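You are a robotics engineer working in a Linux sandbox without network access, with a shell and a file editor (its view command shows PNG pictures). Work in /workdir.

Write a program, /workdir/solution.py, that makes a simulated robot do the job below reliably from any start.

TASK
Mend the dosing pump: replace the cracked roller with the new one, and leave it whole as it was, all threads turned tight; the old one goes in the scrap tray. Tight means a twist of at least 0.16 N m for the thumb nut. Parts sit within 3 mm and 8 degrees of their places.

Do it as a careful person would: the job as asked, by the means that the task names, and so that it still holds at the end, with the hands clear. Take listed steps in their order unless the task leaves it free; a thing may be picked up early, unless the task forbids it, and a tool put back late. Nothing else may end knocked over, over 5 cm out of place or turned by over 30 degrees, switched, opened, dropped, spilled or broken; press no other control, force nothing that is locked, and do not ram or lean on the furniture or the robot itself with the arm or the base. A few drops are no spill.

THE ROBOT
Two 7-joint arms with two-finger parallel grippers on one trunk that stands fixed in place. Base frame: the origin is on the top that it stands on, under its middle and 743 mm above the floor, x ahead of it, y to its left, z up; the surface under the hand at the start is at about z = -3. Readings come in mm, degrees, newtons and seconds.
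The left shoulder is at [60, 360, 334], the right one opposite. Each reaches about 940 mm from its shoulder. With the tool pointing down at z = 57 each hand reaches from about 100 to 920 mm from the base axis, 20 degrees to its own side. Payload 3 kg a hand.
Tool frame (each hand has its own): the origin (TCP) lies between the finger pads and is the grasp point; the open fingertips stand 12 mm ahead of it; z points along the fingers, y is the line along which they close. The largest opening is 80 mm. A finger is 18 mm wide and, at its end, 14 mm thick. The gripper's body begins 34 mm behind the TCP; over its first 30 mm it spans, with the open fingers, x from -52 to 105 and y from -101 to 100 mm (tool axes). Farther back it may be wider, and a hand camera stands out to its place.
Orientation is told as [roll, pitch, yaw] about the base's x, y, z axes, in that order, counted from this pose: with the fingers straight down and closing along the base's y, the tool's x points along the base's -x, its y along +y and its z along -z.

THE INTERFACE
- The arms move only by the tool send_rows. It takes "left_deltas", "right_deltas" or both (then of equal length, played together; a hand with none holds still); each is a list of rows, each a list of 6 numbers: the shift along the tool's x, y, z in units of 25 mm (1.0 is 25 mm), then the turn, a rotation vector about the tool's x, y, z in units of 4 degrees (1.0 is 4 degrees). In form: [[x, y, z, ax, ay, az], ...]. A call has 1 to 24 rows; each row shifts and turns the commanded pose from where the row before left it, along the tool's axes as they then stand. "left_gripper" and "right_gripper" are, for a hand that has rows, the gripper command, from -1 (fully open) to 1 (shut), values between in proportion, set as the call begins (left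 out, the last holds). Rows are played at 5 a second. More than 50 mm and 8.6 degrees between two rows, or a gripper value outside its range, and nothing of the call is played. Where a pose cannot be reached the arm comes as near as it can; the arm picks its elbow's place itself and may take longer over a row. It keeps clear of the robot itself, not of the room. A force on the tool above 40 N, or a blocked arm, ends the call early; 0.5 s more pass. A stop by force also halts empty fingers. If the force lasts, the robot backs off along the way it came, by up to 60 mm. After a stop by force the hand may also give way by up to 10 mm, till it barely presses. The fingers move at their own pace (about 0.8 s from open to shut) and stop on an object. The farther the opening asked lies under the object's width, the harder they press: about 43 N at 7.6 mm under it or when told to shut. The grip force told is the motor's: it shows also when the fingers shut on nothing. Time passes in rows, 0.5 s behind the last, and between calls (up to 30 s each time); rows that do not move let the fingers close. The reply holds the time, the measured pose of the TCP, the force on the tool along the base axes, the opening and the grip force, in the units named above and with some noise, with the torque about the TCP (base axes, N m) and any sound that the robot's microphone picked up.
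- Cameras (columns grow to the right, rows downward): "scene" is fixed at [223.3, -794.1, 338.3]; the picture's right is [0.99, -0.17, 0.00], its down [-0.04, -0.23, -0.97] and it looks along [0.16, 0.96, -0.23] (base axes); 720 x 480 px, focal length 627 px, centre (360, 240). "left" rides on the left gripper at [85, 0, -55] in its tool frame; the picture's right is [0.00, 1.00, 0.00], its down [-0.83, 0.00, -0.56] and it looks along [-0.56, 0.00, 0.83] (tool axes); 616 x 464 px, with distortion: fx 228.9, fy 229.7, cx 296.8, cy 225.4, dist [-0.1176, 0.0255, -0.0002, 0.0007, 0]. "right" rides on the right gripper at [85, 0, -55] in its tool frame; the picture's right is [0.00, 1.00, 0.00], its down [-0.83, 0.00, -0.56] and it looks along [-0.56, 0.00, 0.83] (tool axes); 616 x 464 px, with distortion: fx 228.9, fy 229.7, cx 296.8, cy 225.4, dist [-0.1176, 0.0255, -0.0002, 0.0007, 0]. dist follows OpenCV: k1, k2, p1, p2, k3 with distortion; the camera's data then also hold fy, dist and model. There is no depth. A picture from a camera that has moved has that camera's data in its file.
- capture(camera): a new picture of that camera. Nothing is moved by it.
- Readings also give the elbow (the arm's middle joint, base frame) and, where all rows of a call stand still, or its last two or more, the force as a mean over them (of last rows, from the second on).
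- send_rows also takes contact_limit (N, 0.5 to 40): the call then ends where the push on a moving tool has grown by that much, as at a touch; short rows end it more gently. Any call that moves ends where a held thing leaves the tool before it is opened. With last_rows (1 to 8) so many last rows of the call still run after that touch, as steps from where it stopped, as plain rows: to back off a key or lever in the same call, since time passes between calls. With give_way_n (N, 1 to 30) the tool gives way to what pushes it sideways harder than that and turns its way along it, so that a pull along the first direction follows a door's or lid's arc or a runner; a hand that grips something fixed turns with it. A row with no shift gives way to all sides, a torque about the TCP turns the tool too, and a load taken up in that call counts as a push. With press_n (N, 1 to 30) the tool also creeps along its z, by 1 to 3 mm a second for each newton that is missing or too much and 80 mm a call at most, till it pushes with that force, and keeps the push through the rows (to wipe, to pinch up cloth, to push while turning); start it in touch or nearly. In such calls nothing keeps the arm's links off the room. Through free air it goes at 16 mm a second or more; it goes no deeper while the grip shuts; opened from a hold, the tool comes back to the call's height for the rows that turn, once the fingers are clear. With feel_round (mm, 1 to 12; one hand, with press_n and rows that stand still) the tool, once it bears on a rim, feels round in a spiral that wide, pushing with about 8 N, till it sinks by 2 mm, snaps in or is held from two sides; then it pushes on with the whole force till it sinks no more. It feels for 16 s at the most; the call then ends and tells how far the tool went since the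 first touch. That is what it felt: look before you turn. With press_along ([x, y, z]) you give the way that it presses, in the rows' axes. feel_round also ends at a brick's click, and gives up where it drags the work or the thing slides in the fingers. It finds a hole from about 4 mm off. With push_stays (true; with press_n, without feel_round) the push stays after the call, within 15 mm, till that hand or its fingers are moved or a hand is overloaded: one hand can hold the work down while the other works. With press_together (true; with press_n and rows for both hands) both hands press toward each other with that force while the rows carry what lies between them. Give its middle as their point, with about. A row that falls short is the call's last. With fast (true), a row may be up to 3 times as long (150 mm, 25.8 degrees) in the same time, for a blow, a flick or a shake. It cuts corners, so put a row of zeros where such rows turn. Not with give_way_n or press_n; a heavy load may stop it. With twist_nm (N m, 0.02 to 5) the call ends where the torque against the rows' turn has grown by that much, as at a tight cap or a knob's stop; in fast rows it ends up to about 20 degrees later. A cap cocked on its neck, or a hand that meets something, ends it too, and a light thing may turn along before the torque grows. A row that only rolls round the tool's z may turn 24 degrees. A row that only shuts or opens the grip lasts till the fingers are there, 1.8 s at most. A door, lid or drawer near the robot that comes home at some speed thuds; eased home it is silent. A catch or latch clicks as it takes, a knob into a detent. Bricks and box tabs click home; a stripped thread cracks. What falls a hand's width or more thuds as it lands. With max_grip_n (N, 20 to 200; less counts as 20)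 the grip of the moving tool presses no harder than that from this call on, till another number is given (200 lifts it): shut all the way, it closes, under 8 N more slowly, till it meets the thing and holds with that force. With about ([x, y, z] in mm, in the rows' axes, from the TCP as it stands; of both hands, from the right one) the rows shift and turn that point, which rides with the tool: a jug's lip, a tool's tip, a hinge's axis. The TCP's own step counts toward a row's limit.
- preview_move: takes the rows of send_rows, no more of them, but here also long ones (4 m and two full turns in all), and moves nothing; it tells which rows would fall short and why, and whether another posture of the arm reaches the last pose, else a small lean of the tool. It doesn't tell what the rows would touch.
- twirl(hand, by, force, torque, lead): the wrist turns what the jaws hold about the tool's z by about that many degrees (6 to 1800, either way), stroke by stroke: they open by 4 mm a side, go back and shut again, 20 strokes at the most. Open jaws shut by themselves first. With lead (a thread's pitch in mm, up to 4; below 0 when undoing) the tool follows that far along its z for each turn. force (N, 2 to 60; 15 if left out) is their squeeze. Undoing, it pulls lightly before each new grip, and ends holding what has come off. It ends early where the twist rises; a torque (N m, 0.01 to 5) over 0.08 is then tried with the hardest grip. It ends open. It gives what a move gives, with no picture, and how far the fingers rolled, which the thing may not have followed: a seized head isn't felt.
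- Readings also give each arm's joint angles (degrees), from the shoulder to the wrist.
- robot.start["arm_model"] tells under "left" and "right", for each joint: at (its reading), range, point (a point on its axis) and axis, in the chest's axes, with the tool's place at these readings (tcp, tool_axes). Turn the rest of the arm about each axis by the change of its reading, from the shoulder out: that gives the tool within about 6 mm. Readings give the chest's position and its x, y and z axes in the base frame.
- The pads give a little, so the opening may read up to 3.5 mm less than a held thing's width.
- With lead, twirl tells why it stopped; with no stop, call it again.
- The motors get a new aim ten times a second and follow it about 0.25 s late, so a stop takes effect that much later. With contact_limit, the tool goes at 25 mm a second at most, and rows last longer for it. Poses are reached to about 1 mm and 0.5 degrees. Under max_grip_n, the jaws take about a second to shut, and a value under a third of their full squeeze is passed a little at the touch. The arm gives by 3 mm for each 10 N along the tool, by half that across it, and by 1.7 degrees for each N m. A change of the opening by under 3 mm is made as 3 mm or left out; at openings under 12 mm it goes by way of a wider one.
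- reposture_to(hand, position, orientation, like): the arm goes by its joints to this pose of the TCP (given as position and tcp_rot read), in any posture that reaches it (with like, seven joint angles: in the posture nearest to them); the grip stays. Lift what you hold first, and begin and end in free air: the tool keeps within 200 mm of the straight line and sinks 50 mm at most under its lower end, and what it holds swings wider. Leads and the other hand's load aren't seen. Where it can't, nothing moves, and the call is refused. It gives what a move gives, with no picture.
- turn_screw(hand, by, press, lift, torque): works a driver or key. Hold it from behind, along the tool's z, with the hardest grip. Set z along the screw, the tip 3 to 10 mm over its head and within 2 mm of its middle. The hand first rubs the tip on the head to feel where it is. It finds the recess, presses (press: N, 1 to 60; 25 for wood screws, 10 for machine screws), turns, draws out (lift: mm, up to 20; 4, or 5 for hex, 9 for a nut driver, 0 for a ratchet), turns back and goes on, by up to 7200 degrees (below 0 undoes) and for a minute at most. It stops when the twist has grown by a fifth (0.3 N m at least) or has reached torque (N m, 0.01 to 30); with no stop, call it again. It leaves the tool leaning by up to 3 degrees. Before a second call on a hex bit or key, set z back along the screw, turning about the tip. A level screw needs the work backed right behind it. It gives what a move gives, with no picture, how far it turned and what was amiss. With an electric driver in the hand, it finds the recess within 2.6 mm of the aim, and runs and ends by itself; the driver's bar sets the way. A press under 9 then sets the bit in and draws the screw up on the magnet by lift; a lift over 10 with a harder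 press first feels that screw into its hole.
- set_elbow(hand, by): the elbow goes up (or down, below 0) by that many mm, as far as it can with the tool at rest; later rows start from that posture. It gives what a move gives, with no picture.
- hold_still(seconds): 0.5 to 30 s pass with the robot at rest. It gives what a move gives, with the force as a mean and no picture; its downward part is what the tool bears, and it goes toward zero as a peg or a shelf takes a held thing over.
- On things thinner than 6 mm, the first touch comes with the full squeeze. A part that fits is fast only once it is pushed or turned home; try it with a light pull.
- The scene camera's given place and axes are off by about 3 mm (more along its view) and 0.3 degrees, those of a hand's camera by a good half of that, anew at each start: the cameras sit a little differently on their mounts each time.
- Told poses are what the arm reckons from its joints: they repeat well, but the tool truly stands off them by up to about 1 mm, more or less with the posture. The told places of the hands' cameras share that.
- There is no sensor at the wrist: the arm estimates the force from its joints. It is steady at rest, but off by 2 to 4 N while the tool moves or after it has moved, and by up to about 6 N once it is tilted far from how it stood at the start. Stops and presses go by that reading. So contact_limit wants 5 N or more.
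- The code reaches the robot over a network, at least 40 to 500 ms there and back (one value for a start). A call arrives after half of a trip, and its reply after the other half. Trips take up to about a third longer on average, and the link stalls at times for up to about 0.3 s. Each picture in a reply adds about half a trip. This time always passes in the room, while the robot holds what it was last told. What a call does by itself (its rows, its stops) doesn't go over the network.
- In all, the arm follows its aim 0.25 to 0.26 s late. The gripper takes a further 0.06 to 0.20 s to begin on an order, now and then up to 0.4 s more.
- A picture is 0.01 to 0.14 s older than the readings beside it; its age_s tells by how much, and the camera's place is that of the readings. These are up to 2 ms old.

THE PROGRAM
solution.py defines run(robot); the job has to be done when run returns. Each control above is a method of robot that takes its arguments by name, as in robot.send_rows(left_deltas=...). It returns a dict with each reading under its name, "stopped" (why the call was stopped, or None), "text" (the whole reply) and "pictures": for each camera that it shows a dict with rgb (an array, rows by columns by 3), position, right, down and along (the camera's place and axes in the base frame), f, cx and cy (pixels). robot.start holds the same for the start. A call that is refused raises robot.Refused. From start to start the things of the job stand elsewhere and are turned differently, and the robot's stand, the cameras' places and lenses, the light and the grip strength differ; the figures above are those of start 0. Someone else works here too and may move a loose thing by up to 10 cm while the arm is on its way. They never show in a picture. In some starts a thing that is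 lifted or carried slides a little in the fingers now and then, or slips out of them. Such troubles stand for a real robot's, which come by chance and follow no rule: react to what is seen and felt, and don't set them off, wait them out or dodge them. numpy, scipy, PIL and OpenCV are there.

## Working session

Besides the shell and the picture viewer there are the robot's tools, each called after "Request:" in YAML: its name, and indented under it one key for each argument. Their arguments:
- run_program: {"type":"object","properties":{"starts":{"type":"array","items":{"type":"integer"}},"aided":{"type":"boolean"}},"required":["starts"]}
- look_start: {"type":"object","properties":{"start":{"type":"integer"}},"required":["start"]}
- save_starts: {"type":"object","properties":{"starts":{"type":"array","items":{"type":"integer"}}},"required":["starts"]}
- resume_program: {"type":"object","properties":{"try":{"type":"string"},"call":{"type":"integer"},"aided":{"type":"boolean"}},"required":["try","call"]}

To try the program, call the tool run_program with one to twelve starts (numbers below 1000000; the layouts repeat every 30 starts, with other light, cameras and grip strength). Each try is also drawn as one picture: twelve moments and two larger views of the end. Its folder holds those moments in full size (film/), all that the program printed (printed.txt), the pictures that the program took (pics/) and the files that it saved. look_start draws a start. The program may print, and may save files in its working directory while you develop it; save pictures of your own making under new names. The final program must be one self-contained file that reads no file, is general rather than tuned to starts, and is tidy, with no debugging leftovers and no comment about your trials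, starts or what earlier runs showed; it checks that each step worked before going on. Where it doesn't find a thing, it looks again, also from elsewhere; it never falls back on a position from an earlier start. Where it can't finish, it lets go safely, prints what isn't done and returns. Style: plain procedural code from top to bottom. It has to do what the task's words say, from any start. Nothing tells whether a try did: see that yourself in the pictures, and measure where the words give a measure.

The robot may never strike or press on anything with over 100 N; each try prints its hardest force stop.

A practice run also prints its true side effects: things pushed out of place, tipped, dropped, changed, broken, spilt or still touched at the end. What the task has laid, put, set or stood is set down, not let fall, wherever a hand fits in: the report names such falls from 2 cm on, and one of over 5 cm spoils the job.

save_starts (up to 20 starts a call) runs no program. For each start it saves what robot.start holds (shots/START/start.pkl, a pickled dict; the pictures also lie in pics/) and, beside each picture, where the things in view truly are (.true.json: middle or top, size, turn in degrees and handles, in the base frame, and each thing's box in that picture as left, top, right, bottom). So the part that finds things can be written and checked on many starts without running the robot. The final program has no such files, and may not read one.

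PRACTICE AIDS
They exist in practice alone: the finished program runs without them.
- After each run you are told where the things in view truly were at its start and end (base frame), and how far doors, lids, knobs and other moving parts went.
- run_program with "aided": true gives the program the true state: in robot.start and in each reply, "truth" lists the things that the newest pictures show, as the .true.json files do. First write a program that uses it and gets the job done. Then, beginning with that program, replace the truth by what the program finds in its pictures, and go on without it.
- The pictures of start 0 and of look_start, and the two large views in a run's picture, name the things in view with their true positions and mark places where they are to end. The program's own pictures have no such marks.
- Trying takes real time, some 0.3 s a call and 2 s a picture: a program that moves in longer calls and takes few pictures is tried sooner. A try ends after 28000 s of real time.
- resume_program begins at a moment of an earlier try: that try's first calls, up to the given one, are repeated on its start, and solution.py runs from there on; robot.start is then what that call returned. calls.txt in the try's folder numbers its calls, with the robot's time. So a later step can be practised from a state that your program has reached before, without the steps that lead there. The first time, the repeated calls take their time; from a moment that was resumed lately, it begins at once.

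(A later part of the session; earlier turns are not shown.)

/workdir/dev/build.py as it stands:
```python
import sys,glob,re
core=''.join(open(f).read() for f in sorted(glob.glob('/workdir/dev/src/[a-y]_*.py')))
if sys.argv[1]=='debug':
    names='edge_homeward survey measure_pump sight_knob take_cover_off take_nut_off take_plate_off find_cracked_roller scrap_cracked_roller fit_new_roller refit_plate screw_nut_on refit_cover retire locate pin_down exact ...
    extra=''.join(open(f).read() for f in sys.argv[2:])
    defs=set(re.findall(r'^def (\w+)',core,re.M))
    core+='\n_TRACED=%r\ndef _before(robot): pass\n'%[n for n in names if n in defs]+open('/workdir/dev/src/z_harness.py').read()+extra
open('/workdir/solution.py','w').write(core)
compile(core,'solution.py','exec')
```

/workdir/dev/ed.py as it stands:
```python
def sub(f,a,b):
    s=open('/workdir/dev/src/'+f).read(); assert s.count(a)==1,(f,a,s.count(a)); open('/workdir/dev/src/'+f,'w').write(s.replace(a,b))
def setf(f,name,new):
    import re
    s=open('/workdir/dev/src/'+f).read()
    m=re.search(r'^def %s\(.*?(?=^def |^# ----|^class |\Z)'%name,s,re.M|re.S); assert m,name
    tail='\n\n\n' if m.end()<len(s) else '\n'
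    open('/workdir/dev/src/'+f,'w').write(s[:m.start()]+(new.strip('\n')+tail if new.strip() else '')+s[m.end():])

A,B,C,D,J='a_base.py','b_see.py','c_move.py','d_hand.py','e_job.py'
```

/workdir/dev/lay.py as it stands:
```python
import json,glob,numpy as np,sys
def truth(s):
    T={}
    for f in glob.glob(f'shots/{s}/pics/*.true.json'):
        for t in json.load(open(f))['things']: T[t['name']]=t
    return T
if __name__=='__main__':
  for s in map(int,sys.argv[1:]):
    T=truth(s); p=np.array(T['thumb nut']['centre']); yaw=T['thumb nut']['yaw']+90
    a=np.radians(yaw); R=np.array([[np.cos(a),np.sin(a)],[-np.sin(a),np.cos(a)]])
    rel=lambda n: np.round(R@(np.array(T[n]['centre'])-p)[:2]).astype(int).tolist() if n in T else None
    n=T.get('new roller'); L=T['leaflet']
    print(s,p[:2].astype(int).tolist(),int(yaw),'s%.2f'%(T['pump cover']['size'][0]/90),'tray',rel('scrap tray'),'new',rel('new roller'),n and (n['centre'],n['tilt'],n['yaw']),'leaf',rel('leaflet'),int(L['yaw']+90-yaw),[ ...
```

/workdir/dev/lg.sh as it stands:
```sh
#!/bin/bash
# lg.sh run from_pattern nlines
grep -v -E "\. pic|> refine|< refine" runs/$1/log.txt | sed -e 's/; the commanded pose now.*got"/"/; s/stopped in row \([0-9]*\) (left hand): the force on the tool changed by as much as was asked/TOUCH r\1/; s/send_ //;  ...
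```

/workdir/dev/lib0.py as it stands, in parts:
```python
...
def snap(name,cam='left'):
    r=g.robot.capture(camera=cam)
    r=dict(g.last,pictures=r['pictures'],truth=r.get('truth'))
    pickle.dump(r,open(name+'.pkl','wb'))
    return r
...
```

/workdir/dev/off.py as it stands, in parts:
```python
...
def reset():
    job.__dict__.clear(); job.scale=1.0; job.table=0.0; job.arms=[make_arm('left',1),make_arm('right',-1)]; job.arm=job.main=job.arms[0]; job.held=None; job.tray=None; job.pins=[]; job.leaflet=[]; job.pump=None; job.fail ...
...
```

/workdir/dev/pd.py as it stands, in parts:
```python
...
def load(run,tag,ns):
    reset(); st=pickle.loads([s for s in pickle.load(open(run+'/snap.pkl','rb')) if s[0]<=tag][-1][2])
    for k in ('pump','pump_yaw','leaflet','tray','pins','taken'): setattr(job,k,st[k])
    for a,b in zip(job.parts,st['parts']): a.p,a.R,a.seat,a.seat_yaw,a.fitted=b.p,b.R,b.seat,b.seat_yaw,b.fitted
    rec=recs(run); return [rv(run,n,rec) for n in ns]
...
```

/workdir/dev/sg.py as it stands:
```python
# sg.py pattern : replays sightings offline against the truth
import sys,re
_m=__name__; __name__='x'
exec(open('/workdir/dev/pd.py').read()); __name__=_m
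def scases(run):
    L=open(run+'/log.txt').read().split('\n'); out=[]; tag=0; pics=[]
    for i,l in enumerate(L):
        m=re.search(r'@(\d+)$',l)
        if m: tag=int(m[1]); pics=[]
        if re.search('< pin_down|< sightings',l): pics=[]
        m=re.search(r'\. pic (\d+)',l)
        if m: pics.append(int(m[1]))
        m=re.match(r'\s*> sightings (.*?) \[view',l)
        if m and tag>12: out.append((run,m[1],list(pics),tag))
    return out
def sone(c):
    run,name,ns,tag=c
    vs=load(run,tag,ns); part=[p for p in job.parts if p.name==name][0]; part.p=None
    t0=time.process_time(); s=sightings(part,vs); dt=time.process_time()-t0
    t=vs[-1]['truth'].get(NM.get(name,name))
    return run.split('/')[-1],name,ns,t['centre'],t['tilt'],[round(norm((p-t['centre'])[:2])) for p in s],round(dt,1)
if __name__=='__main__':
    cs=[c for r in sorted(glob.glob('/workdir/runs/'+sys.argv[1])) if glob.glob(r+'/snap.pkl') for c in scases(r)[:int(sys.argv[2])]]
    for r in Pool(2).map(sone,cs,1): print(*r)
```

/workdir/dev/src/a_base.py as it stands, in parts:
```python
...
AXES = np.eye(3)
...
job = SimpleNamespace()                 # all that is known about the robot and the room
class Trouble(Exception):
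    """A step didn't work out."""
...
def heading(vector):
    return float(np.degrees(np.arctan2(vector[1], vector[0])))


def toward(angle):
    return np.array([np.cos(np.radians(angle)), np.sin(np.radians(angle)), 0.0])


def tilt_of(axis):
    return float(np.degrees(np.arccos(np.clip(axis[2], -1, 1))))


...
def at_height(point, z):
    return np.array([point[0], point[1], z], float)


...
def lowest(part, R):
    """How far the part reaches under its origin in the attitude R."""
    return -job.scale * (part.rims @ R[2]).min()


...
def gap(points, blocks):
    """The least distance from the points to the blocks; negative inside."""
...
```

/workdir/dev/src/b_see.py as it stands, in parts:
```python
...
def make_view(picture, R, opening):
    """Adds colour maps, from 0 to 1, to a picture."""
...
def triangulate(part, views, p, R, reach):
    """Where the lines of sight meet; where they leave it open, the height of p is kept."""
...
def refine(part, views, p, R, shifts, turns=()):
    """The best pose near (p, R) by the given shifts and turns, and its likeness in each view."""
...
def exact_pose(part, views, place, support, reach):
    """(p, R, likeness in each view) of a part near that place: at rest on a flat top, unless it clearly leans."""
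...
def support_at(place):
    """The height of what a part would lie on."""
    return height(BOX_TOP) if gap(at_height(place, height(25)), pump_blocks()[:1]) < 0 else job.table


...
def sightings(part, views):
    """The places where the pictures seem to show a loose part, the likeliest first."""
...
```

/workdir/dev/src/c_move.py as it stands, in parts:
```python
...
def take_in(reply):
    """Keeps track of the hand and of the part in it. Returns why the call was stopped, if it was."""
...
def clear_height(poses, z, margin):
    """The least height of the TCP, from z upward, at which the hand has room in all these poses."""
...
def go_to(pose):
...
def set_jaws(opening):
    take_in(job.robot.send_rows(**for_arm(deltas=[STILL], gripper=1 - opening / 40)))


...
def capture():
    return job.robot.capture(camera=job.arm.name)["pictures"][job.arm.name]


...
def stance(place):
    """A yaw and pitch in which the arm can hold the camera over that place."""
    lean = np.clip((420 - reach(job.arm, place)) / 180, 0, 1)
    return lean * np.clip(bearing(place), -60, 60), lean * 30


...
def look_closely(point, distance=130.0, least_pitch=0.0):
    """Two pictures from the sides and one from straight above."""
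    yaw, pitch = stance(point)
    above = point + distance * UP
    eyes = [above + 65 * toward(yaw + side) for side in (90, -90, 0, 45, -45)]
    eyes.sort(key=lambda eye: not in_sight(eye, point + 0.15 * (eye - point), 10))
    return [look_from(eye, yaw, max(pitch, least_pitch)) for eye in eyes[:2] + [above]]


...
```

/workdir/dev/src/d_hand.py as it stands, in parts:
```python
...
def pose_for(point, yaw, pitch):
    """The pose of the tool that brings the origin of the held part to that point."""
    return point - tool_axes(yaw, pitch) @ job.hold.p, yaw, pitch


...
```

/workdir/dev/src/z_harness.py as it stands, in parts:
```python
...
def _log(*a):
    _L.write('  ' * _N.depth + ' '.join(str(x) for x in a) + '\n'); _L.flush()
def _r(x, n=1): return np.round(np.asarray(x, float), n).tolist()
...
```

```bash
cd /workdir/runs && grep -h -o -E "stopped[^']{0,110}" 03[2-9]_*/log.txt 04*/log.txt | sed -E 's/[0-9.-]+/N/g' | sort | uniq -c | sort -rn | head; for f in $(grep -l -E "above 40|over 40|exceed" 03[2-9]_*/log.txt 04*/log.txt); do echo $f; grep -B3 -E "above 40|over 40|exceed" $f | cut -c1-220 | head -8; done | head -60; awk '$2>70 && $2<125' 043_start214/calls.txt | tr '\n' ';'; tail -75 043_start214/calls.txt | tr '\n' ';'
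cat > /workdir/solution.py <<'E'
def run(robot):
    r = robot.start
    print(r['clock'], r['left_position'], r['right_position'], r['stopped'])
    for t in robot.capture(camera='scene').get('truth') or []:
        if t['name'] in ('leaflet', 'pump cover'): print(t)
E
```

```text
    276 stopped in row N (right hand): the force on the tool changed by as much as was asked; the commanded pose now lies on
    201 stopped in row N (right hand): the force on the tool changed by as much as was asked; the commanded pose now lies on 
    198 stopped in row N (left hand): the force on the tool changed by as much as was asked; the commanded pose now lies on 
    135 stopped in row N (left hand): the force on the tool changed by as much as was asked; the commanded pose now lies on t
     85 stopped: it has come off its thread and is still held
     53 stopped: the twist at the wrist rose to the torque asked for
     10 stopped in row N (right hand): the held thing left the tool; the commanded pose is now the measured one
      8 stopped in row N (right hand): the force on the tool passed its limit at N N (the readings are from after the stop);
      6 stopped in row N (left hand): the held thing left the tool; the commanded pose is now the measured one
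      4 stopped: it turns too hard, or the strokes slip, at about N N m
45 71.7 s send_rows;46 71.8 s capture;47 73.3 s send_rows;48 74.1 s send_rows;49 74.8 s send_rows;50 75.6 s send_rows;51 76.4 s send_rows;52 77.2 s send_rows;53 80.1 s send_rows;54 80.9 s send_rows;55 81.8 s send_rows;56 81.9 s capture;57 83.8 s send_rows;58 85.3 s send_rows;59 85.6 s preview_move;60 87.0 s send_rows;61 89.3 s send_rows;62 90.3 s send_rows;63 92.8 s send_rows;64 94.2 s send_rows;65 95.9 s send_rows;66 97.0 s reposture_to;67 97.8 s send_rows;68 99.7 s send_rows;69 101.3 s send_rows;70 101.3 s capture;71 102.4 s send_rows;72 103.8 s send_rows;73 104.8 s send_rows;74 104.8 s capture;75 105.9 s send_rows;76 106.8 s send_rows;77 106.9 s capture;78 110.3 s send_rows;79 111.1 s send_rows;80 111.2 s capture;81 112.6 s send_rows;82 112.7 s capture;83 113.7 s send_rows;84 113.8 s capture;85 119.4 s send_rows;86 121.3 s send_rows;87 121.4 s capture;88 123.2 s send_rows;89 124.6 s send_rows;90 124.6 s capture;323 544.3 s send_rows;324 545.1 s send_rows;325 546.7 s send_rows;326 609.7 s twirl;327 609.8 s capture;328 611.7 s send_rows;329 680.9 s twirl;330 681.0 s capture;331 681.8 s send_rows;332 682.6 s send_rows;333 683.4 s send_rows;334 684.1 s send_rows;335 685.3 s send_rows;336 686.0 s send_rows;337 686.8 s send_rows;338 687.9 s hold_still;339 688.9 s send_rows;340 689.8 s send_rows;341 691.2 s send_rows;342 691.3 s capture;343 692.7 s send_rows;344 692.8 s capture;345 693.8 s send_rows;346 693.9 s capture;347 695.4 s send_rows;348 696.2 s send_rows;349 696.5 s capture;350 697.5 s send_rows;351 698.9 s send_rows;352 699.0 s capture;353 700.0 s send_rows;354 700.8 s send_rows;355 700.9 s capture;356 703.9 s send_rows;357 704.9 s preview_move;358 706.5 s send_rows;359 707.5 s send_rows;360 708.3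 s send_rows;361 709.0 s send_rows;362 709.8 s send_rows;363 710.5 s send_rows;364 710.6 s capture;365 713.7 s send_rows;366 714.5 s send_rows;367 715.2 s send_rows;368 716.0 s send_rows;369 717.2 s send_rows;370 717.2 s capture;371 718.9 s send_rows;372 720.7 s send_rows;373 722.1 s send_rows;374 723.5 s send_rows;375 725.5 s send_rows;376 726.5 s send_rows;377 726.5 s capture;378 727.5 s send_rows;379 728.2 s send_rows;380 729.0 s send_rows;381 729.7 s send_rows;382 730.5 s send_rows;383 731.3 s send_rows;384 732.0 s send_rows;385 732.8 s send_rows;386 735.2 s send_rows;387 738.1 s send_rows;388 739.5 s send_rows;389 740.7 s send_rows;390 742.1 s send_rows;391 742.1 s capture;392 743.6 s send_rows;393 743.6 s capture;394 744.7 s send_rows;395 744.8 s capture;396 747.6 s send_rows;397 748.4 s send_rows;
```

```bash
cd /workdir/runs && for f in $(grep -l -E "passed its limit" 03[2-9]_*/log.txt 04*/log.txt); do echo $f; grep -B2 -E "passed its limit" $f | sed 's/^ *//' | cut -c1-200 | head -3; done | head -40
```

```text
035_start32/log.txt
. 465 902s L send_ 12 {'limit': 7.0} [369.5, 440.6, 11.1] [0.2, -30.1, -84.9]  F [-1.0, -1.0, 3.0] w 57.1   
. 466 902s L send_ 1  [369.5, 440.6, 11.1] [0.2, -30.1, -84.9]  F [-1.0, -1.0, 3.0] w 57.1   
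. 467 904s L send_ 1 {'gripper': 1.0} [369.3, 440.6, 11.3] [0.1, -30.1, -84.8]  F [-1.0, -1.0, 4.0] w 42.6  ['stopped in row 1 (left hand): the force on the tool passed its limit at 40 N (the readings
035_start56/log.txt
< bring_over_seat None EST thumb nut [299.8, 74.6, 99.0] err [97.8, 76.6, 99.0] truetilt 0
. 396 954s L send_ 6 {'limit': 8.0} [299.4, 74.9, 103.2] [0.0, -0.2, 0.1] q[-64.0, -1.0, 114.0] F [-1.0, -1.0, 1.0] w 28.4  ["stopped in row 3 (left hand): the force on the tool changed by as much as 
. 397 960s L twirl 0 {'by': 1800.0, 'force': 15.0, 'torque': 0.25, 'lead': 1.25} [301.0, 75.1, 113.1] [0.6, 0.5, -170.4] q[-58.0, 5.0, 105.0] F [1.0, -2.0, 1.0] w 27.6  ['stopped: the force on the too
035_start59/log.txt
!! TROUBLE the thumb nut has left the stud
> draw_back @422
. 410 865s R send_ 7  [273.6, 95.3, 102.9] [0.1, 0.4, 149.8]  F [-2.0, 1.0, 0.0] w 7.3  ['stopped in row 5 (right hand): the force on the tool passed its limit at 53 N (the readings are from after the
035_start67/log.txt
. 411 763s L send_ 1  [215.6, -211.5, 6.7] [0.0, 0.0, -138.1]  F [1.0, 7.0, 18.0] w 31.2   
. 412 764s L send_ 1  [215.6, -211.5, 6.7] [0.0, 0.0, -138.1]  F [2.0, 6.0, 21.0] w 31.2   
. 413 765s L send_ 1 {'gripper': 1.0} [214.8, -211.6, 6.7] [0.0, 0.0, -138.1]  F [2.0, 6.0, 23.0] w 17.1  ['stopped in row 1 (left hand): the force on the tool passed its limit at 40 N (the readings a
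036_start101/log.txt
. 134 336s R send_ 7  [314.9, 242.4, 124.4] [0.0, 0.1, 59.0]  F [-1.0, -0.0, -2.0] w 19.2   HOLD rotor plate err [0.2, -0.3, -0.1] tilt 0
. 135 337s R send_ 5  [315.6, 242.1, 32.4] [0.0, -0.1, 59.0]  F [-1.0, 1.0, -0.0] w 19.2   HOLD rotor plate err [0.3, 0.4, -0.1] tilt 0
. 136 340s R send_ 13 {'limit': 6.0} [315.3, 242.6, 16.3] [0.0, 0.0, 59.0]  F [-2.0, 0.0, 0.0] w 19.2  ['stopped in row 10 (right hand): the force on the tool passed its limit at 40 N (the readings ar
038_start114/log.txt
. 305 621s R send_ 1  [327.3, 81.2, 112.8] [0.3, -0.2, 0.0]  F [-1.0, -0.0, 1.0] w 26.9   HOLD thumb nut err [-0.5, -0.2, 1.0] tilt 0
< bring_over_seat None EST thumb nut [327.5, 81.2, 106.0] err [-0.5, 0.2, 1.0] truetilt 0
. 306 622s R send_ 8 {'limit': 8.0} [326.6, 81.3, 108.4] [0.6, -0.1, 0.0]  F [1.0, -2.0, -0.0] w 26.9  ['stopped in row 4 (right hand): the force on the tool passed its limit at 40 N (the readings are
040_start102/log.txt
. 33 59s R send_ 1  [378.5, -15.7, 16.9] [-0.1, 0.3, -0.2]  F [0.0, -2.0, -0.0] w 54.0   
. 34 60s R send_ 1  [378.3, -15.9, 16.0] [-0.1, -0.2, 0.4]  F [-0.0, -1.0, -0.0] w 54.0   
. 35 62s R send_ 15 {'limit': 6.0} [378.0, -16.4, 7.9] [0.0, -0.2, 0.4]  F [-1.0, -0.0, -0.0] w 54.0  ['stopped in row 6 (right hand): the force on the tool passed its limit at 40 N (the readings are 
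```

Request:
resume_program:
  try: "043_start214"
  call: 63
  aided: true

```text
start 214: the program ran to its end; ended at 93 s after 1 calls; force stops 0; side effects: none; picture: runs/045_start214/film.png
truly, at the start (base frame, mm): new roller middle [398.0, 304.0, 1.0], turned 160.0 degrees; pump roller middle [348.0, 49.0, 54.0], turned -88.0 degrees; pump roller middle [347.0, 81.0, 54.0], turned -88.0 degrees; rotor plate middle [334.0, 65.0, 73.0], turned -88.0 degrees; thumb nut middle [338.0, 65.0, 86.0], turned -88.0 degrees; pump cover middle [338.0, 65.0, 79.0], turned -88.0 degrees; cracked roller middle [320.0, 64.0, 54.0], turned -88.0 degrees; scrap top [347.0, -215.0, -5.0], turned -91.0 degrees; leaflet middle [627.0, 101.0, 118.0], turned -107.0 degrees; scrap tray middle [347.0, -215.0, 5.0], turned -91.0 degrees
truly, at the end (base frame, mm): new roller middle [398.0, 304.0, 1.0], turned 160.0 degrees; pump roller middle [348.0, 49.0, 54.0], turned -88.0 degrees; pump roller middle [347.0, 81.0, 54.0], turned -88.0 degrees; rotor plate middle [334.0, 65.0, 73.0], turned -88.0 degrees; thumb nut middle [338.0, 65.0, 86.0], turned -88.0 degrees; pump cover middle [436.0, -52.0, 30.0], turned -62.0 degrees; cracked roller middle [320.0, 64.0, 54.0], turned -88.0 degrees; scrap top [347.0, -215.0, -5.0], turned -91.0 degrees; scrap tray middle [347.0, -215.0, 5.0], turned -91.0 degrees; leaflet middle [631.0, 101.0, 118.0], turned -106.0 degrees
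92.8 [500.3, 450.3, 559.7] [462.5, -83.9, 230.2] None
{'name': 'pump cover', 'centre': [436.0, -52.0, 30.0], 'size': [90.0, 90.0, 78.0], 'yaw': -62.0, 'tilt': 0, 'foot_top_z': [-9.0, 69.0]}
{'name': 'leaflet', 'centre': [631.0, 101.0, 118.0], 'size': [403.0, 185.0, 254.0], 'yaw': -106.0, 'tilt': 0, 'foot_top_z': [-9.0, 245.0]}
```

Request:
resume_program:
  try: "043_start214"
  call: 60
  aided: true

```text
start 214: the program ran to its end; ended at 87 s after 1 calls; force stops 0; side effects: dp cover is still touched; picture: runs/046_start214/film.png
truly, at the start (base frame, mm): new roller middle [398.0, 304.0, 1.0], turned 160.0 degrees; pump roller middle [348.0, 49.0, 54.0], turned -88.0 degrees; pump roller middle [347.0, 81.0, 54.0], turned -88.0 degrees; rotor plate middle [334.0, 65.0, 73.0], turned -88.0 degrees; thumb nut middle [338.0, 65.0, 86.0], turned -88.0 degrees; pump cover middle [338.0, 65.0, 79.0], turned -88.0 degrees; cracked roller middle [320.0, 64.0, 54.0], turned -88.0 degrees; scrap top [347.0, -215.0, -5.0], turned -91.0 degrees; leaflet middle [627.0, 101.0, 118.0], turned -107.0 degrees; scrap tray middle [347.0, -215.0, 5.0], turned -91.0 degrees
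truly, at the end (base frame, mm): new roller middle [398.0, 304.0, 1.0], turned 160.0 degrees; pump roller middle [348.0, 49.0, 54.0], turned -88.0 degrees; pump roller middle [347.0, 81.0, 54.0], turned -88.0 degrees; rotor plate middle [334.0, 65.0, 73.0], turned -88.0 degrees; thumb nut middle [338.0, 65.0, 86.0], turned -88.0 degrees; pump cover middle [338.0, 65.0, 165.0], turned -88.0 degrees; cracked roller middle [320.0, 64.0, 54.0], turned -88.0 degrees; scrap top [347.0, -215.0, -5.0], turned -91.0 degrees; leaflet middle [627.0, 101.0, 118.0], turned -107.0 degrees; scrap tray middle [347.0, -215.0, 5.0], turned -91.0 degrees
87.0 [500.3, 450.2, 559.7] [338.5, 64.5, 200.0] None
{'name': 'pump cover', 'centre': [338.0, 65.0, 165.0], 'size': [90.0, 90.0, 78.0], 'yaw': -88.0, 'tilt': 0, 'foot_top_z': [126.0, 204.0]}
{'name': 'leaflet', 'centre': [627.0, 101.0, 118.0], 'size': [403.0, 185.0, 254.0], 'yaw': -107.0, 'tilt': 0, 'foot_top_z': [-9.0, 245.0]}
```

```bash
cd /workdir/runs && ls 043_start219/pics | grep png | tr '\n' ' '; cat ../dev/mont.py
```

```text
000_left.png 000_right.png 000_scene.png 008_left.png 009_left.png 012_left.png 014_left.png 016_left.png 026_right.png 050_right.png 054_right.png 062_right.png 074_right.png 090_right.png 093_right.png 095_right.png 099_right.png 101_right.png 103_right.png 107_right.png 109_right.png 111_right.png 115_right.png 117_right.png 119_right.png 129_right.png 135_right.png 148_right.png 150_right.png 152_right.png 174_right.png 176_right.png 178_right.png 202_right.png 204_right.png 206_right.png 209_right.png 211_right.png 213_right.png 216_right.png 220_right.png 223_right.png 226_right.png 229_right.png 232_right.png 235_right.png 244_right.png 247_right.png 250_right.png 253_right.png 261_left.png 264_left.png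 267_left.png 275_left.png 278_left.png 281_left.png 284_left.png 293_left.png 297_left.png 300_left.png 303_left.png 311_left.png 314_left.png 317_left.png 320_left.png 329_left.png 332_left.png 335_left.png 338_left.png 347_left.png 351_left.png 354_left.png 357_left.png 364_left.png 376_right.png 379_right.png 382_right.png 385_right.png 393_left.png 396_left.png 399_left.png 406_left.png 409_left.png 412_left.png 415_left.png 422_left.png 425_left.png 428_left.png 431_left.png 437_left.png 440_left.png 443_left.png 446_left.png 454_left.png 457_left.png 460_left.png 463_left.png 470_left.png 494_right.png 496_right.png 498_right.png 509_right.png 520_right.png 529_right.png 531_right.png 533_right.png 536_right.png 540_right.png 543_right.png 546_right.png 555_right.png 559_right.png 565_right.png 584_right.png 586_right.png 588_right.png 591_right.png 593_right.png 595_right.png 603_right.png 607_right.png 613_right.png 622_right.png 624_right.png 626_right.png 629_right.png 632_right.png 635_right.png 644_right.png 653_right.png 661_right.png 668_right.png 677_right.png 679_right.png 681_right.png 684_right.png 686_right.png 688_right.png 697_right.png 701_right.png 707_right.png 722_right.png 724_right.png 726_right.png import sys, cv2, numpy as np
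def montage(ims, cols, w=None):
    if w: ims=[cv2.resize(i,(w,int(i.shape[0]*w/i.shape[1])),interpolation=cv2.INTER_AREA if w<i.shape[1] else cv2.INTER_CUBIC) for i in ims]
    H=max(i.shape[0] for i in ims); W=max(i.shape[1] for i in ims)
    rows=(len(ims)+cols-1)//cols
    out=np.zeros((rows*H,cols*W,3),np.uint8)
    for k,i in enumerate(ims):
        out[k//cols*H:k//cols*H+i.shape[0],k%cols*W:k%cols*W+i.shape[1]]=i
    return out
if __name__=='__main__':
    out=sys.argv[1]; cols=int(sys.argv[2]); w=int(sys.argv[3])
    cv2.imwrite(out,montage([cv2.imread(p) for p in sys.argv[4:]],cols,w))
```

```bash
cd /workdir/runs/043_start219/pics && python ../../../dev/mont.py /tmp/m.png 4 400 232_right.png 235_right.png 267_left.png 275_left.png 284_left.png 293_left.png 311_left.png 329_left.png 347_left.png 364_left.png 382_right.png 399_left.png 406_left.png 437_left.png 470_left.png 498_right.png; awk '$1>=245 && $1<=290' ../calls.txt | tr '\n' ';'
```

```text
245 511.2 s send_rows;246 512.8 s send_rows;247 513.1 s capture;248 515.3 s send_rows;249 517.1 s send_rows;250 517.4 s capture;251 519.2 s send_rows;252 519.9 s preview_move;253 521.5 s send_rows;254 523.4 s send_rows;255 524.3 s send_rows;256 525.3 s send_rows;257 526.3 s send_rows;258 527.3 s send_rows;259 527.6 s capture;260 529.6 s send_rows;261 531.2 s send_rows;262 531.5 s capture;263 532.9 s send_rows;264 534.6 s send_rows;265 534.9 s capture;266 536.3 s send_rows;267 537.3 s send_rows;268 537.6 s capture;269 539.4 s send_rows;270 540.1 s preview_move;271 541.8 s send_rows;272 543.7 s send_rows;273 544.6 s send_rows;274 545.6 s send_rows;275 546.6 s send_rows;276 546.9 s capture;277 549.0 s send_rows;278 550.6 s send_rows;279 550.9 s capture;280 552.3 s send_rows;281 553.9 s send_rows;282 554.2 s capture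;283 555.7 s send_rows;284 556.7 s send_rows;285 557.0 s capture;286 558.8 s send_rows;287 559.5 s preview_move;288 561.1 s send_rows;289 562.9 s send_rows;290 563.9 s send_rows;
```

View /tmp/m.png

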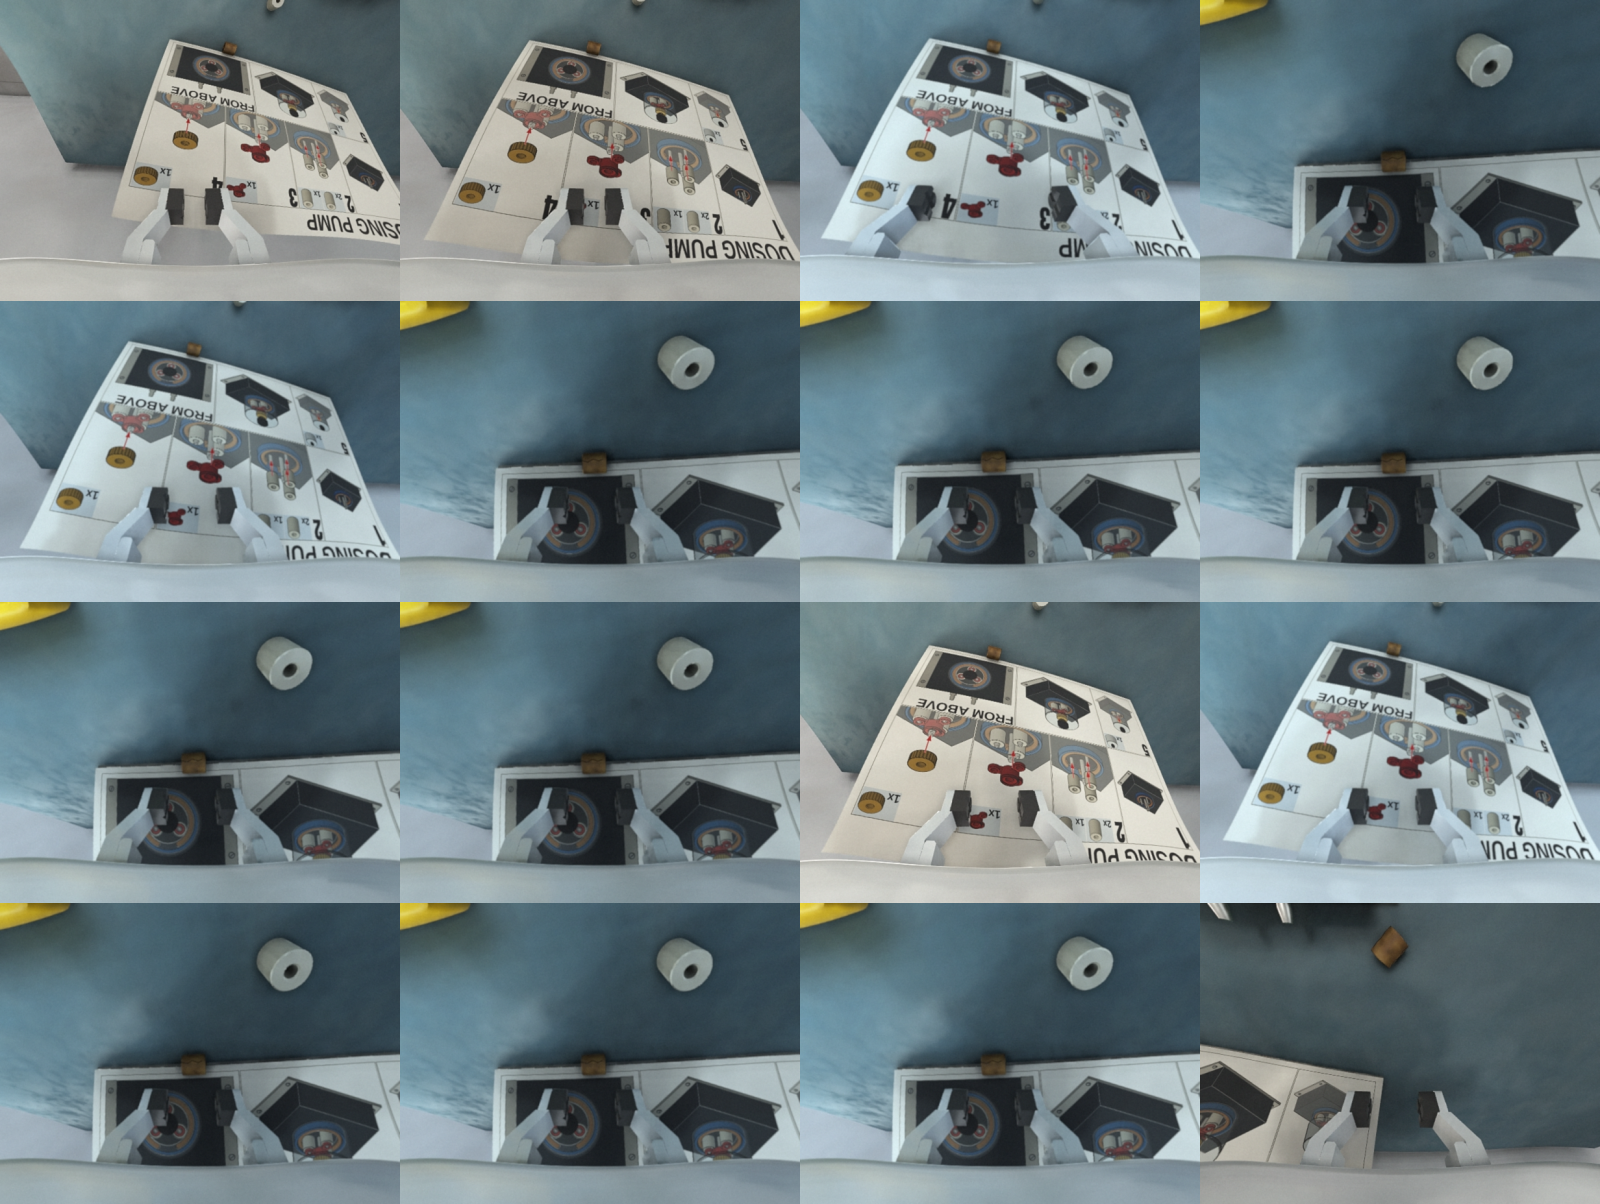

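```bash
cd /workdir/dev && cat ../runs/043_start219/pics/275_left.json | head -c 700; cat > /tmp/t15.py <<'E'
exec(open('/workdir/dev/off.py').read())
reset(); D='/workdir/runs/043_start219/pics/'
S=pickle.load(open('/workdir/runs/044_start219/snap.pkl','rb')); st=pickle.loads([s for s in S if s[1]=='scrap_cracked_roller'][0][2])
for k in ('pump','pump_yaw','leaflet','tray','pins','taken','scale','table'): setattr(job,k,st[k])
job.arms=st['arms']
def V(n,arm='left'):
    job.arm=job.arms[arm=='right']
    pic=json.load(open(D+'%03d_%s.json'%(n,arm))); pic={k:np.array(v) if isinstance(v,list) else v for k,v in pic.items()}
    pic['rgb']=cv2.imread(D+'%03d_%s.png'%(n,arm))[...,::-1].copy()
    C=np.array([[0,1,0],[-0.83,0,-0.56],[-0.56,0,0.83]]); W=np.array([pic['right'],pic['down'],pic['along']])
    return make_view(pic,W.T@C,32)
print(job.table,job.scale)
for arm,ns in (('right',(247,250,253)),('left',(261,264,267)),('left',(278,281,284))):
    vs=[V(n,arm) for n in ns]; s=sightings(job.old,vs)[0]
    p,R,l=exact_pose(job.old,vs,s,job.table,14); print(arm,vs[-1]['position'],p.round(1),tilt_of(R[:,2]),heading(R[:,2]),l)
p[2]=job.table+lowest(job.old,R) if p[2]<job.table+lowest(job.old,R)+3 else p[2]
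v=V(293)
for reach in (8,14):
    q=triangulate(job.old,[v],p,R,reach); q,_,l=refine(job.old,[v],q,R,AXES[:2]); print(p,q.round(1),l)
E
python /tmp/t15.py
```

```text
{"position": [423.2, -107.2, 82.3], "right": [0.3005, 0.9538, 0.0051], "down": [0.6244, -0.2007, 0.7549], "along": [0.721, -0.2237, -0.6558], "f": 228.9, "cx": 296.8, "cy": 225.4, "fy": 229.7, "dist": [-0.1176, 0.0255, -0.0002, 0.0007, 0], "model": "radial", "age_s": 0.04}-7.5 0.9709090909090908Traceback (most recent call last):
  File "/tmp/t15.py", line 14, in <module>
    vs=[V(n,arm) for n in ns]; s=sightings(job.old,vs)[0]
        ~^^^^^^^
  File "/tmp/t15.py", line 11, in V
    return make_view(pic,W.T@C,32)
  File "/workdir/dev/src/b_see.py", line 22, in make_view
    red, green, blue = (logs - job.arm.white).transpose(2, 0, 1)
                        ~~~~~^~~~~~~~~~~~~~~
TypeError: unsupported operand type(s) for -: 'float' and 'NoneType'
```

```bash
cd /workdir/dev && sed -i "s/^    C=np.array/    if job.arm.white is None: learn_colours(dict(rgb=cv2.imread(D+'026_right.png')[...,::-1].copy()))\n    C=np.array/" /tmp/t15.py && python /tmp/t15.py
```

```text
-7.5 0.9709090909090908
right [ 356.8 -207.5  179.2] [ 532.3 -139.3    5.7] 90.0 -102.13828013533052 [0.55999899 0.67239219 0.58684897]
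left [ 534.8 -140.9  289.9] [ 533.7 -139.7    2.4] 0.0 0.0 [0.7289359  0.72303194 0.66458672]
left [ 530.6 -141.3  285. ] [ 533.8 -139.7    1.5] 0.0 0.0 [0.71838397 0.76223737 0.61314237]
[ 533.82599062 -139.65409952    3.18      ] [ 522.8 -137.1    3.2] [0.516840934753418]
[ 533.82599062 -139.65409952    3.18      ] [ 522.8 -137.1    3.2] [0.516840934753418]
```

```bash
cd /workdir/dev && cat > /tmp/p74.py <<'E'
exec(open('ed.py').read())
sub(C,'''    """Two pictures from the sides and one from straight above."""
    yaw, pitch = stance(point)
''','''    """Two pictures from the sides and one from straight above. By the leaflet, the hand turns round to get near."""
    yaw, pitch = stance(point)
    if max(pitch, least_pitch) == 0 and gap(point, job.leaflet) < 55:
        yaw = -170 * job.arm.side
''')
E
python /tmp/p74.py; cat stress.py; cat > stress3.py <<'E'

_lift = lift_clear; _S = SimpleNamespace(rng=None, done={}, p=1)
def _before(robot):
    _S.rng = np.random.default_rng(int(robot.start['pictures']['left']['rgb'].sum()) % 100000 + _SEED)
def lift_clear():
    part, rng = job.held, _S.rng
    _lift()
    if part.name in _S.done or part.name not in _WHO: return
    _S.done[part.name] = 1
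    if rng.random() > _S.p: return
    mid, R, half = job.leaflet[0]
    foot = mid - R @ [160, 0, -100]; yaw = heading(R[:, 0])
    at = foot + rng.uniform(-150, 150) * R[:, 1] - rng.uniform(8, 25) * toward(yaw)
    pose = pose_for(at_height(at, job.table + 25), yaw, -28)
    go_to((at_height(pose[0], clear_height([pose], pose[0][2], 6)), yaw, -28))
    _log('## DROP', part.name, _r(job.p))
    job.held = None; set_jaws(45); take_in(job.robot.hold_still(seconds=1))
    part.p = at_height(at, support_at(at) + part.foot)
    raise Trouble(f"the {part.name} has slipped (test)")
_SEED = 0; _WHO = ('new roller', 'cracked roller')
def refit_plate(): pass
screw_nut_on = refit_cover = refit_plate
E
python build.py debug stress3.py
```

```text
_travel = travel; _S = SimpleNamespace(rng=None, done={}, p=0.4)
def _before(robot):
    _S.rng = np.random.default_rng(int(robot.start['pictures']['left']['rgb'].sum()) % 100000 + _SEED)
def travel(p, yaw, pitch):
    part, rng = job.held, _S.rng
    if not part or _S.done.get(part.name, 0) >= 1 or rng.random() > _S.p or part.name not in _WHO:
        return _travel(p, yaw, pitch)
    _S.done[part.name] = _S.done.get(part.name, 0) + 1
    mid = job.p + (p - job.p) * rng.choice([rng.random(), 1.0]); mid[2] = max(job.p[2], min(p[2], 150))
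    lean = rng.uniform(*_LEAN) if part is not job.cover else rng.uniform(0, 45)
    at = mid + rng.uniform(20, 100) * toward(rng.uniform(0, 360)); at[0] = max(at[0], 170)
    y = float(np.clip(bearing(at), *job.arm.yaws)) if reach(job.arm, at) < 520 else float(np.clip(bearing(at) - 90 * job.arm.side, *job.arm.yaws))
    with contextlib.suppress(OutOfReach):
        go_to((at_height(at, clear_height([(at, y, lean)], at[2], 15)), y, lean))
    _log('## DROP', part.name, _r(job.p), 'lean %.0f' % job.pitch)
    job.held = None; set_jaws(60); take_in(job.robot.hold_still(seconds=1))
    with contextlib.suppress(OutOfReach):
        go_to((at_height(mid, clear_height([(mid, yaw, 0)], max(mid[2], 130), 15)), yaw, 0))
    set_jaws(0)
    part.p = at_height(mid, support_at(mid) + part.foot)
    raise Trouble(f"the {part.name} has slipped (test)")
_SEED = 0; _LEAN = (10, 100); _WHO = ('cover', 'thumb nut', 'rotor plate', 'cracked roller', 'new roller')
```

Request:
run_program:
  starts: [130,131,132,133,134]
  aided: true

```text
start 130: the program ran to its end; ended at 846 s after 405 calls; force stops 0; side effects: none; picture: runs/047_start130/film.png
truly, at the start (base frame, mm): new roller middle [263.0, 232.0, 1.0], turned 125.0 degrees; pump roller middle [373.0, -42.0, 52.0], turned -86.0 degrees; pump roller middle [371.0, -11.0, 52.0], turned -86.0 degrees; rotor plate middle [359.0, -28.0, 69.0], turned -86.0 degrees; thumb nut middle [363.0, -27.0, 82.0], turned -86.0 degrees; pump cover middle [363.0, -27.0, 75.0], turned -86.0 degrees; cracked roller middle [345.0, -29.0, 52.0], turned -86.0 degrees; scrap top [381.0, -307.0, -5.0], turned -89.0 degrees; leaflet middle [577.0, -89.0, 132.0], turned -86.0 degrees; scrap tray middle [381.0, -307.0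, 5.0], turned -89.0 degrees
truly, at the end (base frame, mm): new roller middle [459.0, -27.0, 1.0], turned 96.0 degrees; pump roller middle [373.0, -42.0, 52.0], turned -86.0 degrees; pump roller middle [371.0, -11.0, 52.0], turned -86.0 degrees; rotor plate middle [258.0, -88.0, -2.0], turned -26.0 degrees; thumb nut middle [248.0, 7.0, -2.0], turned 45.0 degrees; pump cover middle [431.0, 204.0, 28.0], turned -116.0 degrees; cracked roller middle [380.0, -308.0, 5.0], turned -105.0 degrees; scrap top [382.0, -307.0, -5.0], turned -89.0 degrees; leaflet middle [577.0, -89.0, 132.0], turned -86.0 degrees; scrap tray middle [382.0, -307.0, 5.0], turned -89.0 degrees
Trying again: the thumb nut has slipped out of the fingers.
Trying again: the cracked roller has slipped (test).
Trying again: the new roller has slipped (test).
Trying again: there is no room to grip the new roller.
Trying again: there is no room to grip the new roller.
Trying again: there is no room to grip the new roller.
Trying again: there is no room to grip the new roller.
Trying again: there is no room to grip the new roller.
Trying again: there is no room to grip the new roller.
Trying again: there is no room to grip the new roller.
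Not done: fitting the new roller, putting the rotor plate back, screwing the thumb nut tight, putting the cover back.
clock 846.0 cpu 30

start 131: the program ran to its end; ended at 610 s after 315 calls; force stops 0; side effects: none; picture: runs/047_start131/film.png
truly, at the start (base frame, mm): new roller middle [401.0, 151.0, 8.0], turned 134.0 degrees; pump roller middle [293.0, 80.0, 58.0], turned -92.0 degrees; pump roller middle [293.0, 111.0, 58.0], turned -92.0 degrees; rotor plate middle [280.0, 96.0, 76.0], turned -92.0 degrees; thumb nut middle [284.0, 96.0, 88.0], turned -92.0 degrees; pump cover middle [284.0, 96.0, 82.0], turned -92.0 degrees; cracked roller middle [267.0, 96.0, 58.0], turned -92.0 degrees; scrap top [276.0, -184.0, 2.0], turned -95.0 degrees; leaflet middle [590.0, 22.0, 122.0], turned -77.0 degrees; scrap tray middle [276.0, -184.0, 12.0], turned -95.0 degrees
truly, at the end (base frame, mm): new roller middle [267.0, 96.0, 58.0], turned 115.0 degrees; pump roller middle [293.0, 80.0, 58.0], turned -92.0 degrees; pump roller middle [293.0, 111.0, 58.0], turned -92.0 degrees; rotor plate middle [341.0, 221.0, 5.0], turned -51.0 degrees; thumb nut middle [256.0, -28.0, 5.0], turned -155.0 degrees; pump cover middle [432.0, -94.0, 35.0], turned -92.0 degrees; cracked roller middle [272.0, -186.0, 12.0], turned -135.0 degrees; scrap top [276.0, -184.0, 2.0], turned -95.0 degrees; leaflet middle [590.0, 22.0, 122.0], turned -77.0 degrees; scrap tray middle [276.0, -184.0, 12.0], turned -95.0 degrees
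Trying again: the cracked roller has slipped (test).
Trying again: the new roller has slipped (test).
The pump is mended.
clock 609.9 cpu 19

start 132: the program ran to its end; ended at 1094 s after 628 calls; force stops 0; side effects: none; picture: runs/047_start132/film.png
truly, at the start (base frame, mm): new roller middle [147.0, 118.0, 5.0], turned 95.0 degrees; pump roller middle [284.0, 103.0, 56.0], turned -87.0 degrees; rotor plate middle [269.0, 117.0, 73.0], turned -87.0 degrees; thumb nut middle [274.0, 118.0, 86.0], turned -87.0 degrees; pump cover middle [274.0, 118.0, 79.0], turned -87.0 degrees; cracked roller middle [256.0, 117.0, 56.0], turned -87.0 degrees; scrap top [290.0, -162.0, -1.0], turned -90.0 degrees; leaflet middle [559.0, 53.0, 127.0], turned -69.0 degrees
truly, at the end (base frame, mm): new roller middle [256.0, 116.0, 56.0], turned 138.0 degrees; pump roller middle [284.0, 103.0, 56.0], turned -87.0 degrees; pump roller middle [282.0, 134.0, 56.0], turned -87.0 degrees; rotor plate middle [334.0, 279.0, 2.0], turned -56.0 degrees; thumb nut middle [233.0, -10.0, 2.0], turned -34.0 degrees; pump cover middle [427.0, -68.0, 33.0], turned -84.0 degrees; cracked roller middle [346.0, 116.0, 5.0], turned -75.0 degrees; scrap top [290.0, -162.0, -1.0], turned -90.0 degrees; leaflet middle [559.0, 53.0, 127.0], turned -69.0 degrees; scrap tray middle [290.0, -162.0, 8.0], turned -90.0 degrees
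Trying again: the cracked roller has slipped (test).
Trying again: the cracked roller is nowhere to be seen.
Trying again: the cracked roller is nowhere to be seen.
Trying again: the cracked roller is nowhere to be seen.
Trying again: the cracked roller is nowhere to be seen.
Trying again: the new roller has slipped (test).
Trying again: the new roller has slipped out of the fingers.
The pump is mended.
clock 1094.3 cpu 55

start 133: the program ran to its end; ended at 678 s after 394 calls; force stops 0; side effects: none; picture: runs/047_start133/film.png
truly, at the start (base frame, mm): new roller middle [216.0, 103.0, 7.0], turned 57.0 degrees; pump roller middle [366.0, 118.0, 57.0], turned -93.0 degrees; pump roller middle [367.0, 149.0, 57.0], turned -93.0 degrees; rotor plate middle [353.0, 134.0, 75.0], turned -93.0 degrees; thumb nut middle [358.0, 134.0, 88.0], turned -93.0 degrees; pump cover middle [358.0, 134.0, 81.0], turned -93.0 degrees; cracked roller middle [340.0, 135.0, 57.0], turned -93.0 degrees; scrap top [342.0, -146.0, 0.0], turned -96.0 degrees; leaflet middle [696.0, 114.0, 126.0], turned -94.0 degrees; scrap tray middle [342.0, -146.0, 10.0], turned -96.0 degrees
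truly, at the end (base frame, mm): new roller middle [340.0, 135.0, 57.0], turned 8.0 degrees; pump roller middle [366.0, 118.0, 57.0], turned -93.0 degrees; pump roller middle [367.0, 149.0, 57.0], turned -93.0 degrees; rotor plate middle [457.0, 57.0, 4.0], turned 0.0 degrees; thumb nut middle [363.0, -4.0, 4.0], turned -15.0 degrees; pump cover middle [190.0, -40.0, 34.0], turned -96.0 degrees; cracked roller middle [340.0, -145.0, 11.0], turned 148.0 degrees; scrap top [342.0, -146.0, 0.0], turned -96.0 degrees; leaflet middle [696.0, 114.0, 126.0], turned -94.0 degrees; scrap tray middle [342.0, -146.0, 10.0], turned -96.0 degrees
Trying again: the cracked roller has slipped (test).
Trying again: the new roller has slipped out of the fingers.
The pump is mended.
clock 677.7 cpu 31

start 134: the program ran to its end; ended at 965 s after 538 calls; force stops 0; side effects: none; picture: runs/047_start134/film.png
truly, at the start (base frame, mm): new roller middle [362.0, 312.0, 7.0], turned -153.0 degrees; pump roller middle [350.0, -18.0, 61.0], turned -96.0 degrees; pump roller middle [354.0, 14.0, 61.0], turned -96.0 degrees; rotor plate middle [338.0, 0.0, 80.0], turned -96.0 degrees; thumb nut middle [343.0, -1.0, 93.0], turned -96.0 degrees; pump cover middle [343.0, -1.0, 86.0], turned -96.0 degrees; cracked roller middle [324.0, 1.0, 61.0], turned -96.0 degrees; scrap top [312.0, -279.0, 0.0], turned -99.0 degrees; leaflet middle [568.0, 26.0, 130.0], turned -113.0 degrees; scrap tray middle [312.0, -279.0, 10.0], turned -99.0 degrees
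truly, at the end (base frame, mm): 
Trying again: the cracked roller has slipped (test).
Trying again: the new roller has slipped (test).
Trying again: there is no room to grip the new roller.
The pump is mended.
clock 964.5 cpu 39
```

```bash
cd /workdir/dev && python sd.py 047 | cut -c1-420; ./lg.sh 047_start132 "DROP cracked" 900 1 170 | grep -E "^< (exact|sightings|pin_down T)" | head -40; python sg.py '047_start132' 4
```

```text
047_start130 FAIL clock 846.0 cpu 30 
   SLIP thumb nut: (249,6,-1 t0/0) 
   DROP cracked roller: (474,-200,3 t0/0) (474,-200,3 t0/0) (381,-308,6 t0/0) 
   DROP new roller: (458,-28,2 t90/90) !there is no room to grip the new roller
047_start131 OK clock 609.9 cpu 19 
   DROP cracked roller: (458,44,9 t0/0) (458,44,9 t0/0) (272,-186,9 t0/0) 
   DROP new roller: (466,-5,9 t0/0)
047_start132 OK clock 1094.3 cpu 55 
   DROP cracked roller: x x !the cracked roller is nowhere to be seen x x x !the cracked roller is nowhere to be seen x x x !the cracked roller is nowhere to be seen x x !the cracked roller is nowhere to be seen (257,-117,19 t90/0) 
   DROP new roller: x (425,84,5 t90/90) 
   SLIP new roller: (414,79,6 t0/180) (193,14,6 t0/180)
047_start133 OK clock 677.7 cpu 31 
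   DROP cracked roller: x (594,190,7 t0/0) (597,191,7 t0/0) (394,252,7 t0/0) (341,-144,7 t0/0) 
   SLIP new roller: x (236,106,7 t0/0)
047_start134 OK clock 964.5 cpu 39 
   DROP cracked roller: (458,105,7 t0/0) (458,105,7 t0/0) (314,-278,7 t0/0) 
   DROP new roller: (498,162,6 t90/90) !there is no room to grip the new roller x (474,215,14 t90/90) (474,216,12 t90/90) (334,135,7 t0/180)
< exact_pose [[371.6, 117.6, 23.1],R(t90.0 y88.6),[0.1, 0.1, 0.1]] 
< sightings [] 
< sightings [[348.3, 274.4, 2.5]] 
< exact_pose [[350.7, 275.9, 2.7],R(t0.0 y17.7),[0.4, 0.2, 0.3]] 
< sightings [] 
< sightings [[348.5, 273.9, 1.9],[324.5, 272.0, 1.8],[320.4, -206.6, 19.9]] 
< exact_pose [[351.1, 276.0, 2.3],R(t0.0 y17.7),[0.4, 0.2, 0.3]] 
< exact_pose [[323.3, 272.0, -14.0],R(t0.0 y17.7),[0.3, 0.2, 0.4]] 
< exact_pose [[321.8, -206.0, 20.0],R(t90.0 y-178.4),[0.3, 0.3, 0.5]] 
< sightings [] 
< sightings [[251.9, -207.9, 13.2]] 
< exact_pose [[258.5, -207.0, 20.0],R(t90.0 y10.5),[0.3, 0.4, 0.3]] 
< sightings [[319.5, -207.2, 16.8],[251.3, -209.3, 9.6]] 
< exact_pose [[321.8, -206.3, 21.5],R(t76.8 y178.1),[0.2, 0.4, 0.5]] 
< exact_pose [[258.6, -207.1, 20.1],R(t90.0 y10.7),[0.3, 0.3, 0.3]] 
< sightings [] 
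< sightings [[348.3, 275.4, 1.6],[250.9, -209.5, 9.1]] 
< exact_pose [[350.9, 276.0, 3.4],R(t0.0 y17.7),[0.3, 0.3, 0.3]] 
< exact_pose [[257.2, -206.9, 21.0],R(t90.0 y11.0),[0.3, 0.3, 0.4]] 
< sightings [[254.1, -118.5, 25.8]] 
< exact_pose [[256.9, -117.1, 19.1],R(t90.0 y179.0),[0.4, 0.2, 0.5]] 
< pin_down True EST cracked roller [256.9, -117.1, 19.1] err [-89.1, -233.1, 14.1] truetilt 0
< exact_pose [[146.3, 118.3, 4.6],R(t0.0 y0.0),[0.9, 0.9, 1.0]] 
< pin_down True EST new roller [146.3, 118.3, 5.7] err [-0.7, 0.3, 0.7] truetilt 0
< exact_pose [[425.5, 78.5, 1.1],R(t90.0 y-174.5),[0.1, 0.3, 0.3]] 
< sightings [[424.7, 84.4, 4.9],[318.9, 44.0, -5.1],[311.0, 197.1, -1.7],[235.6, 39.1, -4.5]] 
< exact_pose [[424.9, 83.9, 4.1],R(t90.0 y-173.1),[0.7, 0.8, 0.9]] 
< pin_down True EST new roller [424.9, 83.9, 4.7] err [-1.1, -0.1, -0.3] truetilt 90
< exact_pose [[413.5, 78.7, 4.5],R(t0.0 y0.0),[0.9, 0.8, 0.9]] 
< pin_down True EST new roller [413.5, 78.7, 5.7] err [-1.5, -0.3, 0.7] truetilt 180
< exact_pose [[192.6, 13.7, 4.6],R(t0.0 y-30.4),[0.9, 0.9, 1.0]] 
< pin_down True EST new roller [192.6, 13.7, 5.7] err [-0.4, -0.3, 0.7] truetilt 180
047_start132 cracked roller [26, 27, 28] [346.0, 116.0, 5.0] 0 [] 0.9
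047_start132 cracked roller [29, 30, 31, 32] [346.0, 116.0, 5.0] 0 [158] 1.0
047_start132 cracked roller [36, 37, 38, 39, 40] [346.0, 116.0, 5.0] 0 [] 1.3
047_start132 cracked roller [41, 42, 43, 44] [346.0, 116.0, 5.0] 0 [158, 158, 324] 1.2
```

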